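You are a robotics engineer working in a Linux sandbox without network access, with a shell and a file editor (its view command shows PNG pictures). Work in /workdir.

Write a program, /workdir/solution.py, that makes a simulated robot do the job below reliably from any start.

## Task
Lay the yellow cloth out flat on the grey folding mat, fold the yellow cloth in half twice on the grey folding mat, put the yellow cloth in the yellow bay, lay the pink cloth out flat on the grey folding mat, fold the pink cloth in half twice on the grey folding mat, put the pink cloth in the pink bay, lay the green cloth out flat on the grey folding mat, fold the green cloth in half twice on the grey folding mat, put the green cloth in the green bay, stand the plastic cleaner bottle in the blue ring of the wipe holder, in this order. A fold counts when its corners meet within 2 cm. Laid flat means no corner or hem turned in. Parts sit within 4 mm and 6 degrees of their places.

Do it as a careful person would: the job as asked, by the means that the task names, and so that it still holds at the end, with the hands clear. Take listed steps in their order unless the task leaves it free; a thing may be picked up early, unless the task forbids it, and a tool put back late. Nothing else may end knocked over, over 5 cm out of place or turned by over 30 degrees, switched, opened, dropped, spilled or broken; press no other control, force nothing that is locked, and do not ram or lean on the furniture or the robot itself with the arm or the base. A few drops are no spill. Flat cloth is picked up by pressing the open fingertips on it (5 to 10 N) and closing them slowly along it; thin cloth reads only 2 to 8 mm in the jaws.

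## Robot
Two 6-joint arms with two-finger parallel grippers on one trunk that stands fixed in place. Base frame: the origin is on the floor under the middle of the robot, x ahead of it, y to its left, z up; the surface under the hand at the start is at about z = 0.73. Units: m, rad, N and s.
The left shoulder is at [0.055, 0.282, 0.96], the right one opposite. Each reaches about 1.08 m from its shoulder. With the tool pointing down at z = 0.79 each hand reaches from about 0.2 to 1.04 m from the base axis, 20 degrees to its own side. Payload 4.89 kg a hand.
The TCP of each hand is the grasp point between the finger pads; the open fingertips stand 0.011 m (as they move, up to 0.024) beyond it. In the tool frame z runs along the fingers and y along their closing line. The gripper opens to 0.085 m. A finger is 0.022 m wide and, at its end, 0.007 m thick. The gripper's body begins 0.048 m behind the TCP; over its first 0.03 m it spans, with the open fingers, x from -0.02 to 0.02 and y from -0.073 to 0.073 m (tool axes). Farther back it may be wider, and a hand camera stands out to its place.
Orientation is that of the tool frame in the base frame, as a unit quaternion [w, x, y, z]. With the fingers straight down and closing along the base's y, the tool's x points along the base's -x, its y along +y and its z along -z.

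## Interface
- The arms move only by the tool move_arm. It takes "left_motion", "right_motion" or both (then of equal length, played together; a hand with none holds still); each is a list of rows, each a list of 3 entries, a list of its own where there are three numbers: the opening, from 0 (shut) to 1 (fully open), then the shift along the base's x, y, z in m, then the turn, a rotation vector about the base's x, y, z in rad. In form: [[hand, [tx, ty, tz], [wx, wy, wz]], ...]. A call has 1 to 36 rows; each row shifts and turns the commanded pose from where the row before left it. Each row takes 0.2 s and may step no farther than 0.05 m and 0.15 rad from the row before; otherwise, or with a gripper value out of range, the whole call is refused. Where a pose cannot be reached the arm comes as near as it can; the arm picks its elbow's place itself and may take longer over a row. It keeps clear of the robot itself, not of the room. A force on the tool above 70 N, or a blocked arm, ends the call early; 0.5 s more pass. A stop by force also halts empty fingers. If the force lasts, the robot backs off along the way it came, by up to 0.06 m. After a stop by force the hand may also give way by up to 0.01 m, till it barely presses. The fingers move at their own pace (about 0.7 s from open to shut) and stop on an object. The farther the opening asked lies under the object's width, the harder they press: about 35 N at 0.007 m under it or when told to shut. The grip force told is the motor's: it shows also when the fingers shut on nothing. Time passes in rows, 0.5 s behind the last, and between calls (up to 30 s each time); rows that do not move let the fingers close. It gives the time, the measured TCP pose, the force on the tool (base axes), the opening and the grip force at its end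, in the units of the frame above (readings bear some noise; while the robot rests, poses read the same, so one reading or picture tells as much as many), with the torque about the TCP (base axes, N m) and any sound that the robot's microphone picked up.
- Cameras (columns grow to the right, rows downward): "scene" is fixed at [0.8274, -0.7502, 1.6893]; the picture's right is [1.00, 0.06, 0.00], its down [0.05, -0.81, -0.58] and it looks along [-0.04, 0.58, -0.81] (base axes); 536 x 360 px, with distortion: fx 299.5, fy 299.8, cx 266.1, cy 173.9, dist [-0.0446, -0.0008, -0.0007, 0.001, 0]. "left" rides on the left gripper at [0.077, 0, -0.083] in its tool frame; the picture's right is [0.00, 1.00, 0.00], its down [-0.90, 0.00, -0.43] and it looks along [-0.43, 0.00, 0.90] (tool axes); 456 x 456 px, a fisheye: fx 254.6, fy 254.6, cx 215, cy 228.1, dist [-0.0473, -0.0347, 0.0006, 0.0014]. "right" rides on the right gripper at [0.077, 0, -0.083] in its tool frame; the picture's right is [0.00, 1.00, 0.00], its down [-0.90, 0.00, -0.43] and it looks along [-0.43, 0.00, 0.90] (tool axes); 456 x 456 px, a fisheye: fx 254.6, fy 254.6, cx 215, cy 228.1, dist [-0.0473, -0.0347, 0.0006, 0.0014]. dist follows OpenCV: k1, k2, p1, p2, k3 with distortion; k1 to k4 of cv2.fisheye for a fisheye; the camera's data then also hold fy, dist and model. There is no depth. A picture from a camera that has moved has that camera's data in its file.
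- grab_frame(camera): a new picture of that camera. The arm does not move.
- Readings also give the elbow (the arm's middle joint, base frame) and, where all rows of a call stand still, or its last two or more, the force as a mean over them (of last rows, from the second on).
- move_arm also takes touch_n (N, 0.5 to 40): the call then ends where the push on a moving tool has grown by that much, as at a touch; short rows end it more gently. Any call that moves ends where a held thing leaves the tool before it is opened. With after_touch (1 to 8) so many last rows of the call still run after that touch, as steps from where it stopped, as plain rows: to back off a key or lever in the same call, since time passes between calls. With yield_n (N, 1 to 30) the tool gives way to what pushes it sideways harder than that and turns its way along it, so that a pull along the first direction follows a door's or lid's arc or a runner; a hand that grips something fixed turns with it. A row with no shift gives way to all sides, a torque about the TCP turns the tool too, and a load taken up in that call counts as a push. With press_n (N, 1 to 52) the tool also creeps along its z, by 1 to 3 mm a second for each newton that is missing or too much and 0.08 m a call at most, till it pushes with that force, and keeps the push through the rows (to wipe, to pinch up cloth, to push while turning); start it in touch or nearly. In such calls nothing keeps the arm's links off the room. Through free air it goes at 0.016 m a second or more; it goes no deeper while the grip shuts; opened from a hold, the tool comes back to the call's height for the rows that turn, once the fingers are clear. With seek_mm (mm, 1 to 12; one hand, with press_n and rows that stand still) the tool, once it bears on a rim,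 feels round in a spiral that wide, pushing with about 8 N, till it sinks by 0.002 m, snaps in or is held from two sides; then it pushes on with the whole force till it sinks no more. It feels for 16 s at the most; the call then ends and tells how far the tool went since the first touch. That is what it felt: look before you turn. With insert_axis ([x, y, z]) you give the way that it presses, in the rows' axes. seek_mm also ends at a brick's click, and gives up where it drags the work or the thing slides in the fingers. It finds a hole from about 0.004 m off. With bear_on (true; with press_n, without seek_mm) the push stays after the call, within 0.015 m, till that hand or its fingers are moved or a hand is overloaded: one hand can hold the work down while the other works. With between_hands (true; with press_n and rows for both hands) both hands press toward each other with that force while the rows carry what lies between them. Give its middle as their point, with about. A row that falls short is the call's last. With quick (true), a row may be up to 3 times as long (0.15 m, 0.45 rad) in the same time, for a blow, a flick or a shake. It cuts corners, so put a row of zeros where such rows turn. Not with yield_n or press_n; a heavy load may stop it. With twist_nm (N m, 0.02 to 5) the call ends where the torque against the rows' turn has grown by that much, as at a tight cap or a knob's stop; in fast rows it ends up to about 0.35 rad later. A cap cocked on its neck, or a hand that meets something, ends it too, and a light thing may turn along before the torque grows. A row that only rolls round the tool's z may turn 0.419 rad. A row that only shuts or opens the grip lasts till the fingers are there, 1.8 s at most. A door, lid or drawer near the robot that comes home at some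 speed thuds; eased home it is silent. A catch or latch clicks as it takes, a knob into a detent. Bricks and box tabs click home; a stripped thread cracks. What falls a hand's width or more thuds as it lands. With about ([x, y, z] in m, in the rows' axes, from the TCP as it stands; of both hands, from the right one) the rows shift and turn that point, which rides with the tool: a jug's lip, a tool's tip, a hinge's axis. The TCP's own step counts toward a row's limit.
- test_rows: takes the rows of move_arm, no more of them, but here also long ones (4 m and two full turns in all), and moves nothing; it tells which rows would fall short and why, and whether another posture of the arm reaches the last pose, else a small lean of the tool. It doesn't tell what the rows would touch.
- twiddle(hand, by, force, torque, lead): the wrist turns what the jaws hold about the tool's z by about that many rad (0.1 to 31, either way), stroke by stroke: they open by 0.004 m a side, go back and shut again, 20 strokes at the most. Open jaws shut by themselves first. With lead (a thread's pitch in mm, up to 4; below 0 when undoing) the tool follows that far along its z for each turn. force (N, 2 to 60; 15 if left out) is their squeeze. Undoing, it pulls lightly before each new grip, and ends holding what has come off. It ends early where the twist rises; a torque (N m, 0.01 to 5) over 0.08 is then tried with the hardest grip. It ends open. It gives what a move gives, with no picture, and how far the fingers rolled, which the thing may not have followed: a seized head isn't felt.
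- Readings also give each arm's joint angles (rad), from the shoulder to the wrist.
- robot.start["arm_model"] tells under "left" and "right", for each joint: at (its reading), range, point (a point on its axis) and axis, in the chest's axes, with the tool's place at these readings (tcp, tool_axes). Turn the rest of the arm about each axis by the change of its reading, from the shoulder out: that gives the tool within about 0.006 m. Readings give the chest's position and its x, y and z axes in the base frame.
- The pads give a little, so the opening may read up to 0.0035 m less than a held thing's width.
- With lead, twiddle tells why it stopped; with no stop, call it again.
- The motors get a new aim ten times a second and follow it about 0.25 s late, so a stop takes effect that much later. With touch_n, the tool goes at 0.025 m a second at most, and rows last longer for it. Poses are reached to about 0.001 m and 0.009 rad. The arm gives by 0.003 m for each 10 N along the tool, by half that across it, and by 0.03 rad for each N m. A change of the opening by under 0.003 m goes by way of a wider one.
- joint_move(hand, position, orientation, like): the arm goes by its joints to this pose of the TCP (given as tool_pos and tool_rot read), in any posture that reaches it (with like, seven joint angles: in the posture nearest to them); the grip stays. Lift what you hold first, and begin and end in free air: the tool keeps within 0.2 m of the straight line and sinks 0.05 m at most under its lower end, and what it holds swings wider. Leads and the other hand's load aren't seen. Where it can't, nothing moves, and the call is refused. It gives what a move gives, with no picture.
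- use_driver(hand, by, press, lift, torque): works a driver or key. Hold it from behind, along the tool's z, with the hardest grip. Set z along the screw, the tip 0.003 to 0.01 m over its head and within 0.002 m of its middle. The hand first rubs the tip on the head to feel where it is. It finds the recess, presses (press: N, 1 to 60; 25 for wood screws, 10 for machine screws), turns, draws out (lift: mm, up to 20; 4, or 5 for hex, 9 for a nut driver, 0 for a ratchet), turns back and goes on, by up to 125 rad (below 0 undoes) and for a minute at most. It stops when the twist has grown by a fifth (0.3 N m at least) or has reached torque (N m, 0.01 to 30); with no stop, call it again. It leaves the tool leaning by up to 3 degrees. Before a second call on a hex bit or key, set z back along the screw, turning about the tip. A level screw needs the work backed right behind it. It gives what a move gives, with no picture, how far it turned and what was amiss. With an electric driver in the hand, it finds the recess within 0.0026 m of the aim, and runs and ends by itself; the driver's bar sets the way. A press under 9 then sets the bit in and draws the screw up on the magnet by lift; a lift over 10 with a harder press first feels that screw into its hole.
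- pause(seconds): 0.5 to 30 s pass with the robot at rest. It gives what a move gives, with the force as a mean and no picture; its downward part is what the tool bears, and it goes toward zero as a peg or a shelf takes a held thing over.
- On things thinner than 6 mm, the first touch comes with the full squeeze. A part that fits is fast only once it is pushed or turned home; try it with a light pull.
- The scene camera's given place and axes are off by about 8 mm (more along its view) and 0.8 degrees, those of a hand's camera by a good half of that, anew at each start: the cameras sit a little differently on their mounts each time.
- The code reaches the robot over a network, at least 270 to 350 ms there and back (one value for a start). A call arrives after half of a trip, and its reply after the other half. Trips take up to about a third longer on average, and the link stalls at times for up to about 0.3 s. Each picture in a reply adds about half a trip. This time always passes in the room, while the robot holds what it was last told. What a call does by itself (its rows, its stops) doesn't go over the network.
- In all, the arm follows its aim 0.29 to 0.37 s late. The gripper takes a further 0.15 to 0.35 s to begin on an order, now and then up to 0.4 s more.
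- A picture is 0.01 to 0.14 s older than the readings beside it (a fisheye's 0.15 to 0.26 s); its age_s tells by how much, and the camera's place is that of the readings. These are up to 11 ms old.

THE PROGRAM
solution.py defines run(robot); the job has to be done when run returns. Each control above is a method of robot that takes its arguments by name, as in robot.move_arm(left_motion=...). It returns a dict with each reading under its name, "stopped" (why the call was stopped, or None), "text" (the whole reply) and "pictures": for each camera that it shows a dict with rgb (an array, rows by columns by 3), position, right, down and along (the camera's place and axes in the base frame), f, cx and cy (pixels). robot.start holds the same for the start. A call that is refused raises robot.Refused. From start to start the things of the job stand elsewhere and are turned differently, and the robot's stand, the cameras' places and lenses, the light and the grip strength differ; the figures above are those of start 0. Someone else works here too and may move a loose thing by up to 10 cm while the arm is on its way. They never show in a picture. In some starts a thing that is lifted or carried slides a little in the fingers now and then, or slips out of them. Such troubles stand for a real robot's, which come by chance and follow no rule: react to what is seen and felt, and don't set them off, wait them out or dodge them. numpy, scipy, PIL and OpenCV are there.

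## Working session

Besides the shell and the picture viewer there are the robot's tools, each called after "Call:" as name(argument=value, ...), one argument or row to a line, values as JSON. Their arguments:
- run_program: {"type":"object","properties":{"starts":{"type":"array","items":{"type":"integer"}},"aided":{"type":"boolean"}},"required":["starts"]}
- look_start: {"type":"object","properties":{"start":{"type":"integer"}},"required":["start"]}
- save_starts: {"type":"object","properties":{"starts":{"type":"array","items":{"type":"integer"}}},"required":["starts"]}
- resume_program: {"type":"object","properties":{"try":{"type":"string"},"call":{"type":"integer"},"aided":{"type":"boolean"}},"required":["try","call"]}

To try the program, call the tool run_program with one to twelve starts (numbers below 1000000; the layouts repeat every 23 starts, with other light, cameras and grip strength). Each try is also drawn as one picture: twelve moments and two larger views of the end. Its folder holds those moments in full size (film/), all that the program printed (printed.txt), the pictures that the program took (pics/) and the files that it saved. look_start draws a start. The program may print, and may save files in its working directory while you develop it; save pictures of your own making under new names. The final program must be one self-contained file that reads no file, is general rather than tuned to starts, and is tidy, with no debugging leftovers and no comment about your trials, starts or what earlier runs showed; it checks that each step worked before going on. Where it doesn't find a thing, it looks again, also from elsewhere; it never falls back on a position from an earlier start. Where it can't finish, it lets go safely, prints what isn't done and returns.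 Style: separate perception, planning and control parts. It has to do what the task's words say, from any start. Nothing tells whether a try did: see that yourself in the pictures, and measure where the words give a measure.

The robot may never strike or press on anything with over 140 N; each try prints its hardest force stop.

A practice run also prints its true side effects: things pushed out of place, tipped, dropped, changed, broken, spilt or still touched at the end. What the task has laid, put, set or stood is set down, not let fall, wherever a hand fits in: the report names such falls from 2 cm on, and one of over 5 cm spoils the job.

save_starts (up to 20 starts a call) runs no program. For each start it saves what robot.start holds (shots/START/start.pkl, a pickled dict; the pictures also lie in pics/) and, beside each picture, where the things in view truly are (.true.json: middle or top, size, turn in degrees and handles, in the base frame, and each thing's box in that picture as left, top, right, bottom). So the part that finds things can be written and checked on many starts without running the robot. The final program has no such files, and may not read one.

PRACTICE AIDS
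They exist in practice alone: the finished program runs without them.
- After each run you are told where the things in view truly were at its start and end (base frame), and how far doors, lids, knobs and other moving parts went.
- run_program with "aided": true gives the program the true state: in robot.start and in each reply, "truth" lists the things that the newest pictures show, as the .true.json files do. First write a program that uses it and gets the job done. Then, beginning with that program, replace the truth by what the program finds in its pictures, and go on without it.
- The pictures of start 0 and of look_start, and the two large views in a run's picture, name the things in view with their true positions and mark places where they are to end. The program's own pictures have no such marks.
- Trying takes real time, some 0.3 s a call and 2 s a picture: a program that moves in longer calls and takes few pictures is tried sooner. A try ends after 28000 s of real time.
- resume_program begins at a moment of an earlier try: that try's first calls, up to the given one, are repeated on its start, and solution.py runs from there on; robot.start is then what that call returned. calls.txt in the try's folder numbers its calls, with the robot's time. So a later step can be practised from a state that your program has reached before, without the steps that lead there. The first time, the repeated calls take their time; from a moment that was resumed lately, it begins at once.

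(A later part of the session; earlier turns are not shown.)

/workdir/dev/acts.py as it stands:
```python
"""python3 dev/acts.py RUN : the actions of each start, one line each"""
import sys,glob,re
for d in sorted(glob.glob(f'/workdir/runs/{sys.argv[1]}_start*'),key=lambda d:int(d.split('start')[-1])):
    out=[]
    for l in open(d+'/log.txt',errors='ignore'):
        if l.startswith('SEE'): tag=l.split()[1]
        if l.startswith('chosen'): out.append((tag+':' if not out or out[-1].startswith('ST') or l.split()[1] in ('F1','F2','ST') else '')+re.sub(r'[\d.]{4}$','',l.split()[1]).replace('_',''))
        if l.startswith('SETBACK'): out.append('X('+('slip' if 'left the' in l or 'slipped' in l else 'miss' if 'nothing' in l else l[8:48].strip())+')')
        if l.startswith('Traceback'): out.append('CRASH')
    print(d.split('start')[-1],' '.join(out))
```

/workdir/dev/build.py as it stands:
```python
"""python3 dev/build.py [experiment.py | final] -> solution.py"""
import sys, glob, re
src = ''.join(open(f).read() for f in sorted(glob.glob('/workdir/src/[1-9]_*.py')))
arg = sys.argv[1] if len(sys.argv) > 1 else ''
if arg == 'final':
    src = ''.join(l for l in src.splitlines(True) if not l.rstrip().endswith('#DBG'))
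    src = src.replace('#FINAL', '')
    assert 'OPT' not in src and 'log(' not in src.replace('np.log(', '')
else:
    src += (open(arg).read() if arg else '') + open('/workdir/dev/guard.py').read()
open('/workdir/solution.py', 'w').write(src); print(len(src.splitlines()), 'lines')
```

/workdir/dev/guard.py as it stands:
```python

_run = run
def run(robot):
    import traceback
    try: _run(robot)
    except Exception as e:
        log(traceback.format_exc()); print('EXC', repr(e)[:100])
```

```bash
cd /workdir && ls && wc -l solution.py src/*.py && cat dev/x20.py
```

```text
dev
pics
runs
shots
solution.py
src
src_016
src_017
src_018
src_019
start0
view
  1956 solution.py
    98 src/1_common.py
   621 src/2_perception.py
   727 src/3_planning.py
   453 src/4_control.py
  3855 total

def shots(job, xy, loose, kind):
    arms, plan, tag = job.arms, job.plan, job.arms.tag
    arms.tag = 'l' + kind + tag
    try: job.views_from({'right': plan.lookout('right', xy + 0.05 * heading(0.0), 0.0, 0.07), 'left': plan.park('left')}, ['right'])
    except Setback: log('no view l')
    corner = xy + 0.09 * loose
    for hand, off in product(('right', 'left'), (0.0, 0.5, -0.5, 0.8, -0.8)):
        ahead = arm_heading(hand, corner); yaw = ahead + wrap(bearing(-loose) + off - ahead)
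        pose = reaching(hand, at(corner + 0.032 * heading(yaw), TABLE_Z + 0.046), yaw, OPEN, 0.35 * heading(yaw))
        if plan.clear({hand: pose}) and norm(pose.lean - 0.35 * heading(yaw)) < 0.1:
            arms.tag = 'k' + kind + tag
            try:
                job.go({hand: pose.moved(0.04 * UP), OTHER[hand]: plan.park(OTHER[hand])})
                arms.move({hand: pose}, hands=[hand], settle=True); arms.look(hand)
                arms.move({hand: pose.moved(0.06 * UP)}, hands=[hand])
            except Setback: log('no view k')
            break
    arms.tag = tag

_job, _stowed = run, is_stowed
def is_stowed(*a):
    _stowed(*a); return True
def run(robot):
    k = int(round(robot.start['pictures']['scene']['f'] * 100))
    rng = np.random.default_rng(k + 3); t0 = time.time(); order = []
    def cap(folds):
        if time.time() - t0 > 2900 and folds is None: raise KeyboardInterrupt
        OPT['peek'] = folds in (1, 2)
        if folds == 1:
            if not order: order.extend(rng.permutation(4))
            j = order.pop(); OPT.update(bite=(0.028, 0.04)[j % 2], arc=(0.36, 0.46)[j // 2])
        log('MODE', {k: v for k, v in OPT.items() if not callable(v)})
    def seen(job, cloth, progress):
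        q = cloth.quad
        log('QUAD', job.arms.tag, q.corners)
        if progress.folds == 1:
            log('LOOSE', job.arms.tag, progress.crease, progress.loose, q.centre)
            shots(job, q.centre, progress.loose, 'mat')
    def stowed(job, bay, progress):
        job.arms.tag += 'x1'
        log('LOOSE', job.arms.tag, progress.crease, progress.loose, bay.centre); shots(job, bay.centre, progress.loose, 'bay')
    OPT.update(cap=cap, seen=seen, stowed=stowed)
    job = Job(robot)
    try:
        job.survey()
        mock = type(robot).__name__ == 'Mock'
        for n in range(3 if mock else 6): job.put_away(CLOTHS[(k * (not mock) + n) % 3])
    except KeyboardInterrupt: print('time cap')
    except Setback as s: print(s)
```

```bash
cd /workdir && cp -r src src_020 && python3 dev/build.py dev/x20.py && python3 -m py_compile solution.py && echo ok
```

```text
1956 lines
ok
```

Call:
run_program(
  starts=[107,108,109,110,111,112,113,114,115,116,117,118],
)

```text
start 107: the program ran to its end; ended at 622 s after 252 calls; force stops 0; side effects: none; picture: runs/020_start107/film.png
truly, at the start (base frame, m): yellow cloth middle [0.726, 0.2, 0.743]; grey folding mat top [0.795, -0.055, 0.733], turned -90.0 degrees; yellow bay top [0.903, -0.335, 0.735], turned -90.0 degrees; pink cloth middle [0.964, 0.201, 0.75]; pink bay top [0.725, -0.335, 0.735], turned -90.0 degrees; green cloth middle [0.814, 0.395, 0.746]; green bay top [0.725, -0.513, 0.735], turned -90.0 degrees; plastic cleaner bottle middle [1.064, -0.291, 0.804], turned 104.0 degrees; sample cup middle [0.88, 0.65, 1.13], turned 180.0 degrees
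truly, at the end (base frame, m): yellow cloth middle [0.737, 0.199, 0.74]; grey folding mat top [0.795, -0.055, 0.733], turned -90.0 degrees; yellow bay top [0.903, -0.335, 0.735], turned -90.0 degrees; pink cloth middle [0.7, -0.336, 0.748]; pink bay top [0.725, -0.335, 0.735], turned -90.0 degrees; green cloth middle [0.717, -0.514, 0.741]; green bay top [0.725, -0.513, 0.735], turned -90.0 degrees; plastic cleaner bottle middle [1.064, -0.291, 0.804], turned 104.0 degrees; sample cup middle [0.88, 0.65, 1.13], turned 180.0 degrees
time cap

start 108: the program ran to its end; ended at 669 s after 267 calls; force stops 0; side effects: none; picture: runs/020_start108/film.png
truly, at the start (base frame, m): yellow cloth middle [0.764, 0.237, 0.749]; grey folding mat top [0.795, -0.055, 0.733], turned -90.0 degrees; yellow bay top [0.903, -0.335, 0.735], turned -90.0 degrees; pink cloth middle [0.977, 0.212, 0.748]; pink bay top [0.725, -0.335, 0.735], turned -90.0 degrees; green cloth middle [0.814, 0.395, 0.746]; green bay top [0.725, -0.513, 0.735], turned -90.0 degrees; plastic cleaner bottle middle [1.058, -0.107, 0.804], turned -168.0 degrees
truly, at the end (base frame, m): yellow cloth middle [0.766, 0.235, 0.746]; grey folding mat top [0.795, -0.055, 0.733], turned -90.0 degrees; yellow bay top [0.903, -0.335, 0.735], turned -90.0 degrees; pink cloth middle [0.726, -0.332, 0.741]; pink bay top [0.725, -0.335, 0.735], turned -90.0 degrees; green cloth middle [0.718, -0.499, 0.744]; green bay top [0.725, -0.513, 0.735], turned -90.0 degrees; plastic cleaner bottle middle [1.058, -0.107, 0.804], turned -168.0 degrees; sample cup middle [0.88, 0.65, 1.13], turned 180.0 degrees; sample cup middle [0.97, 0.64, 1.13], turned 180.0 degrees
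time cap

start 109: the program ran to its end; ended at 625 s after 254 calls; force stops 0; side effects: none; picture: runs/020_start109/film.png
truly, at the start (base frame, m): yellow cloth middle [0.764, 0.237, 0.749]; grey folding mat top [0.795, -0.055, 0.733], turned -90.0 degrees; yellow bay top [0.903, -0.335, 0.735], turned -90.0 degrees; pink cloth middle [0.951, 0.17, 0.746]; pink bay top [0.725, -0.335, 0.735], turned -90.0 degrees; green cloth middle [0.814, 0.395, 0.746]; green bay top [0.725, -0.513, 0.735], turned -90.0 degrees; plastic cleaner bottle middle [1.103, -0.228, 0.804], turned -120.0 degrees; sample cup middle [0.88, 0.65, 1.13], turned 180.0 degrees; sample cup middle [0.97, 0.64, 1.13], turned 180.0 degrees
truly, at the end (base frame, m): yellow cloth middle [0.763, 0.235, 0.749]; grey folding mat top [0.795, -0.055, 0.733], turned -90.0 degrees; yellow bay top [0.903, -0.335, 0.735], turned -90.0 degrees; pink cloth middle [0.951, 0.17, 0.746]; pink bay top [0.725, -0.335, 0.735], turned -90.0 degrees; green cloth middle [0.714, -0.514, 0.741]; green bay top [0.725, -0.513, 0.735], turned -90.0 degrees; plastic cleaner bottle middle [1.103, -0.228, 0.804], turned -120.0 degrees; sample cup middle [0.88, 0.65, 1.13], turned 180.0 degrees; sample cup middle [0.97, 0.64, 1.13], turned 180.0 degrees
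time cap

start 110: the program ran to its end; ended at 609 s after 248 calls; force stops 0; side effects: none; picture: runs/020_start110/film.png
truly, at the start (base frame, m): yellow cloth middle [0.764, 0.237, 0.749]; grey folding mat top [0.795, -0.055, 0.733], turned -90.0 degrees; yellow bay top [0.903, -0.335, 0.735], turned -90.0 degrees; pink cloth middle [0.931, 0.229, 0.746]; pink bay top [0.725, -0.335, 0.735], turned -90.0 degrees; green cloth middle [0.814, 0.395, 0.746]; green bay top [0.725, -0.513, 0.735], turned -90.0 degrees; plastic cleaner bottle middle [1.045, -0.179, 0.804], turned -48.0 degrees
truly, at the end (base frame, m): yellow cloth middle [0.89, -0.339, 0.742]; grey folding mat top [0.795, -0.055, 0.733], turned -90.0 degrees; yellow bay top [0.903, -0.335, 0.735], turned -90.0 degrees; pink cloth middle [0.803, -0.055, 0.736]; pink bay top [0.725, -0.335, 0.735], turned -90.0 degrees; green cloth middle [0.814, 0.395, 0.746]; green bay top [0.725, -0.513, 0.735], turned -90.0 degrees; plastic cleaner bottle middle [1.045, -0.179, 0.804], turned -48.0 degrees
time cap

start 111: the program ran to its end; ended at 554 s after 211 calls; force stops 0; side effects: none; picture: runs/020_start111/film.png
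truly, at the start (base frame, m): yellow cloth middle [0.763, 0.237, 0.749]; grey folding mat top [0.795, -0.055, 0.733], turned -90.0 degrees; yellow bay top [0.903, -0.335, 0.735], turned -90.0 degrees; pink cloth middle [0.979, 0.198, 0.746]; pink bay top [0.725, -0.335, 0.735], turned -90.0 degrees; green cloth middle [0.813, 0.396, 0.746]; green bay top [0.725, -0.513, 0.735], turned -90.0 degrees; plastic cleaner bottle middle [1.084, -0.19, 0.804], turned -58.0 degrees
truly, at the end (base frame, m): yellow cloth middle [0.903, -0.331, 0.741]; grey folding mat top [0.795, -0.055, 0.733], turned -90.0 degrees; yellow bay top [0.903, -0.335, 0.735], turned -90.0 degrees; pink cloth middle [0.791, -0.06, 0.739]; pink bay top [0.725, -0.335, 0.735], turned -90.0 degrees; green cloth middle [0.813, 0.396, 0.746]; green bay top [0.725, -0.513, 0.735], turned -90.0 degrees; plastic cleaner bottle middle [1.084, -0.19, 0.804], turned -58.0 degrees
time cap

start 112: the program ran to its end; ended at 533 s after 195 calls; force stops 0; side effects: none; picture: runs/020_start112/film.png
truly, at the start (base frame, m): yellow cloth middle [0.764, 0.237, 0.749]; grey folding mat top [0.795, -0.055, 0.733], turned -90.0 degrees; yellow bay top [0.903, -0.335, 0.735], turned -90.0 degrees; pink cloth middle [0.94, 0.209, 0.75]; pink bay top [0.725, -0.335, 0.735], turned -90.0 degrees; green cloth middle [0.814, 0.395, 0.746]; green bay top [0.725, -0.513, 0.735], turned -90.0 degrees; plastic cleaner bottle middle [1.069, -0.321, 0.804], turned -18.0 degrees
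truly, at the end (base frame, m): yellow cloth middle [0.765, 0.234, 0.746]; grey folding mat top [0.795, -0.055, 0.733], turned -90.0 degrees; yellow bay top [0.903, -0.335, 0.735], turned -90.0 degrees; pink cloth middle [0.94, 0.209, 0.75]; pink bay top [0.725, -0.335, 0.735], turned -90.0 degrees; green cloth middle [0.779, -0.06, 0.74]; green bay top [0.725, -0.513, 0.735], turned -90.0 degrees; plastic cleaner bottle middle [1.069, -0.321, 0.804], turned -18.0 degrees
time cap

start 113: the program ran to its end; ended at 582 s after 220 calls; force stops 0; side effects: none; picture: runs/020_start113/film.png
truly, at the start (base frame, m): yellow cloth middle [0.764, 0.237, 0.749]; grey folding mat top [0.795, -0.055, 0.733], turned -90.0 degrees; yellow bay top [0.903, -0.335, 0.735], turned -90.0 degrees; pink cloth middle [0.928, 0.181, 0.75]; pink bay top [0.725, -0.335, 0.735], turned -90.0 degrees; green cloth middle [0.814, 0.395, 0.746]; green bay top [0.725, -0.513, 0.735], turned -90.0 degrees; plastic cleaner bottle middle [1.071, -0.153, 0.804], turned -159.0 degrees
truly, at the end (base frame, m): yellow cloth middle [0.764, 0.237, 0.749]; grey folding mat top [0.795, -0.055, 0.733], turned -90.0 degrees; yellow bay top [0.903, -0.335, 0.735], turned -90.0 degrees; pink cloth middle [0.822, -0.052, 0.738]; pink bay top [0.725, -0.335, 0.735], turned -90.0 degrees; green cloth middle [0.814, 0.395, 0.746]; green bay top [0.725, -0.513, 0.735], turned -90.0 degrees; plastic cleaner bottle middle [1.071, -0.153, 0.804], turned -159.0 degrees
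time cap

start 114: the program ran to its end; ended at 678 s after 284 calls; force stops 0; side effects: none; picture: runs/020_start114/film.png
truly, at the start (base frame, m): yellow cloth middle [0.711, 0.199, 0.747]; grey folding mat top [0.795, -0.055, 0.733], turned -90.0 degrees; yellow bay top [0.903, -0.335, 0.735], turned -90.0 degrees; pink cloth middle [0.927, 0.189, 0.746]; pink bay top [0.725, -0.335, 0.735], turned -90.0 degrees; green cloth middle [0.814, 0.395, 0.746]; green bay top [0.725, -0.513, 0.735], turned -90.0 degrees; plastic cleaner bottle middle [1.052, -0.161, 0.804], turned 36.0 degrees
truly, at the end (base frame, m): yellow cloth middle [0.899, -0.346, 0.741]; grey folding mat top [0.795, -0.055, 0.733], turned -90.0 degrees; yellow bay top [0.903, -0.335, 0.735], turned -90.0 degrees; pink cloth middle [0.716, -0.342, 0.741]; pink bay top [0.725, -0.335, 0.735], turned -90.0 degrees; green cloth middle [0.814, 0.395, 0.746]; green bay top [0.725, -0.513, 0.735], turned -90.0 degrees; plastic cleaner bottle middle [1.052, -0.161, 0.804], turned 36.0 degrees; sample cup middle [0.88, 0.65, 1.13], turned 180.0 degrees; sample cup middle [0.97, 0.64, 1.13], turned 180.0 degrees; sample cup middle [1.06, 0.65, 1.13], turned 180.0 degrees
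time cap

start 115: the program ran to its end; ended at 625 s after 254 calls; force stops 0; side effects: none; picture: runs/020_start115/film.png
truly, at the start (base frame, m): yellow cloth middle [0.764, 0.237, 0.749]; grey folding mat top [0.795, -0.055, 0.733], turned -90.0 degrees; yellow bay top [0.903, -0.335, 0.735], turned -90.0 degrees; pink cloth middle [0.939, 0.2, 0.747]; pink bay top [0.725, -0.335, 0.735], turned -90.0 degrees; green cloth middle [0.814, 0.395, 0.746]; green bay top [0.725, -0.513, 0.735], turned -90.0 degrees; plastic cleaner bottle middle [1.09, -0.19, 0.804], turned 61.0 degrees
truly, at the end (base frame, m): yellow cloth middle [0.764, 0.236, 0.749]; grey folding mat top [0.795, -0.055, 0.733], turned -90.0 degrees; yellow bay top [0.903, -0.335, 0.735], turned -90.0 degrees; pink cloth middle [0.716, -0.338, 0.739]; pink bay top [0.725, -0.335, 0.735], turned -90.0 degrees; green cloth middle [0.783, -0.063, 0.738]; green bay top [0.725, -0.513, 0.735], turned -90.0 degrees; plastic cleaner bottle middle [1.09, -0.19, 0.804], turned 61.0 degrees
time cap

start 116: the program ran to its end; ended at 636 s after 257 calls; force stops 0; side effects: none; picture: runs/020_start116/film.png
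truly, at the start (base frame, m): yellow cloth middle [0.72, 0.206, 0.744]; grey folding mat top [0.795, -0.055, 0.733], turned -90.0 degrees; yellow bay top [0.903, -0.335, 0.735], turned -90.0 degrees; pink cloth middle [0.978, 0.184, 0.748]; pink bay top [0.725, -0.335, 0.735], turned -90.0 degrees; green cloth middle [0.813, 0.396, 0.746]; green bay top [0.725, -0.513, 0.735], turned -90.0 degrees; plastic cleaner bottle middle [1.058, -0.077, 0.804], turned 41.0 degrees
truly, at the end (base frame, m): yellow cloth middle [0.823, -0.046, 0.738]; grey folding mat top [0.795, -0.055, 0.733], turned -90.0 degrees; yellow bay top [0.903, -0.335, 0.735], turned -90.0 degrees; pink cloth middle [0.72, -0.335, 0.741]; pink bay top [0.725, -0.335, 0.735], turned -90.0 degrees; green cloth middle [0.727, -0.511, 0.742]; green bay top [0.725, -0.513, 0.735], turned -90.0 degrees; plastic cleaner bottle middle [1.058, -0.077, 0.804], turned 41.0 degrees
time cap

start 117: the program ran to its end; ended at 589 s after 227 calls; force stops 0; side effects: none; picture: runs/020_start117/film.png
truly, at the start (base frame, m): yellow cloth middle [0.764, 0.237, 0.749]; grey folding mat top [0.795, -0.055, 0.733], turned -90.0 degrees; yellow bay top [0.903, -0.335, 0.735], turned -90.0 degrees; pink cloth middle [0.978, 0.19, 0.747]; pink bay top [0.725, -0.335, 0.735], turned -90.0 degrees; green cloth middle [0.814, 0.395, 0.746]; green bay top [0.725, -0.513, 0.735], turned -90.0 degrees; plastic cleaner bottle middle [1.098, -0.3, 0.804], turned -100.0 degrees; sample cup middle [0.88, 0.65, 1.13], turned 180.0 degrees
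truly, at the end (base frame, m): yellow cloth middle [0.764, 0.236, 0.749]; grey folding mat top [0.795, -0.055, 0.733], turned -90.0 degrees; yellow bay top [0.903, -0.335, 0.735], turned -90.0 degrees; pink cloth middle [0.722, -0.334, 0.743]; pink bay top [0.725, -0.335, 0.735], turned -90.0 degrees; green cloth middle [0.816, -0.063, 0.74]; green bay top [0.725, -0.513, 0.735], turned -90.0 degrees; plastic cleaner bottle middle [1.098, -0.3, 0.804], turned -100.0 degrees
time cap

start 118: the program ran to its end; ended at 599 s after 255 calls; force stops 0; side effects: none; picture: runs/020_start118/film.png
truly, at the start (base frame, m): yellow cloth middle [0.735, 0.182, 0.748]; grey folding mat top [0.795, -0.055, 0.733], turned -90.0 degrees; yellow bay top [0.903, -0.335, 0.735], turned -90.0 degrees; pink cloth middle [0.95, 0.228, 0.757]; pink bay top [0.725, -0.335, 0.735], turned -90.0 degrees; green cloth middle [0.814, 0.395, 0.746]; green bay top [0.725, -0.513, 0.735], turned -90.0 degrees; plastic cleaner bottle middle [1.048, -0.154, 0.804], turned -173.0 degrees
truly, at the end (base frame, m): yellow cloth middle [0.894, -0.34, 0.74]; grey folding mat top [0.795, -0.055, 0.733], turned -90.0 degrees; yellow bay top [0.903, -0.335, 0.735], turned -90.0 degrees; pink cloth middle [0.95, 0.228, 0.757]; pink bay top [0.725, -0.335, 0.735], turned -90.0 degrees; green cloth middle [0.814, 0.395, 0.746]; green bay top [0.725, -0.513, 0.735], turned -90.0 degrees; plastic cleaner bottle middle [1.048, -0.154, 0.804], turned -173.0 degrees; sample cup middle [0.88, 0.65, 1.13], turned 180.0 degrees; sample cup middle [0.97, 0.64, 1.13], turned 180.0 degrees; sample cup middle [1.06, 0.65, 1.13], turned 180.0 degrees
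time cap
```

```bash
cd /workdir && python3 dev/acts.py 020; cat dev/lib.py | head -80
```

```text
107 p0:T S S P1 P2V TOW P2V TOW p8:F1 FO p10:ST T T S P1 P2V TOW g17:F1 FO g19:ST
108 p0:T S P1 P2D TOW p5:F1 FO p7:ST T T K X(slip) S P1 P1 P2V TOW RUB11 P2V TOW g19:F1 FO g21:ST
109 g0:T T T P1 S X(slip) S P2V TOW RUB15 P2V TOW P2V TOW P2V TOW P2V TOW P2V TOW P2V TOW P2V TOW g23:F1 FO g25:ST
110 y0:T S P1 RUB31 P2D TOW y6:F1 FO y8:ST T S P2 P2D TOW RUB31 RUB16 p16:F1 FO T T P1 P1
111 y0:T S T S S S K K P2 P2D TOW y11:F1 FO y13:ST T S P1
112 g0:T T S X(the fingers did not get hold of the clot) S S S S S P2D X(the cloth might slide off the table) S S S K P2D X(the fingers did not get hold of the clot) P2D X(slip) P1 S
113 p0:T K P2D TOW RUB13 RUB11 P2V TOW RUB11 p9:F1 FO T T S T T S P1 K S P2D X(the fingers did not get hold of the clot) P1 X(the fingers did not get hold of the clot) X(slip)
114 y0:T K P2D TOW y4:F1 FO y6:ST T S P2V TOW p11:F1 FO T S P1 P1 P2V TOW RUB12 p20:F1 FO p22:ST
115 p0:T P1 P2D TOW p4:F1 FO p6:ST T T X(slip) T S P2D X(the cloth might slide off the table) K T S S P2V TOW RUB21 g19:F1 FO X(the fingers did not get hold of the clot)
116 p0:T K P1 P2V TOW p5:F1 FO p7:ST T T K S P1 P2V TOW g15:F1 FO g17:ST T S
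117 p0:T T K T S K S P2V TOW p9:F1 P2 P2V TOW p13:F1 FO p15:ST T S S S
118 y0:T T K K P1 P2V TOW y7:F1 FO y9:ST X(the fingers did not get hold of the clot) T T T P2 K P2D TOW y17:F1 FO y19:ST
import sys,glob,os,re
sys.path.insert(0,'/workdir/dev'); from montage import montage
os.chdir('/tmp')
exec(''.join(open(f).read() for f in sorted(glob.glob('/workdir/src/[1-3]_*.py'))))
def log(*a): pass
MAT=Square(np.array([0.795,-0.055]),0,0.33,0.733); HOLD=[Square(np.array(c),0,0.166,0.735) for c in ([0.903,-0.335],[0.725,-0.335],[0.725,-0.513])]
def load(f):
    d=pickle.load(open(f,'rb')); return View(os.path.basename(f).split('_')[1],d['pic'],d['mount'])
def files(run,k,tag='*'): return sorted(glob.glob(f'/workdir/runs/{run}_start{k}/f[0-9]*_{tag}.pkl'))
def logtext(run,k): return open(f'/workdir/runs/{run}_start{k}/log.txt').read()
def ortho(v,D,z=0.734): return np.ascontiguousarray(D.warp(v,z).astype(np.uint8)[...,::-1])
def save(ims,cols,lab): cv2.imwrite('/workdir/view/m.png',montage(ims,cols,lab))
```

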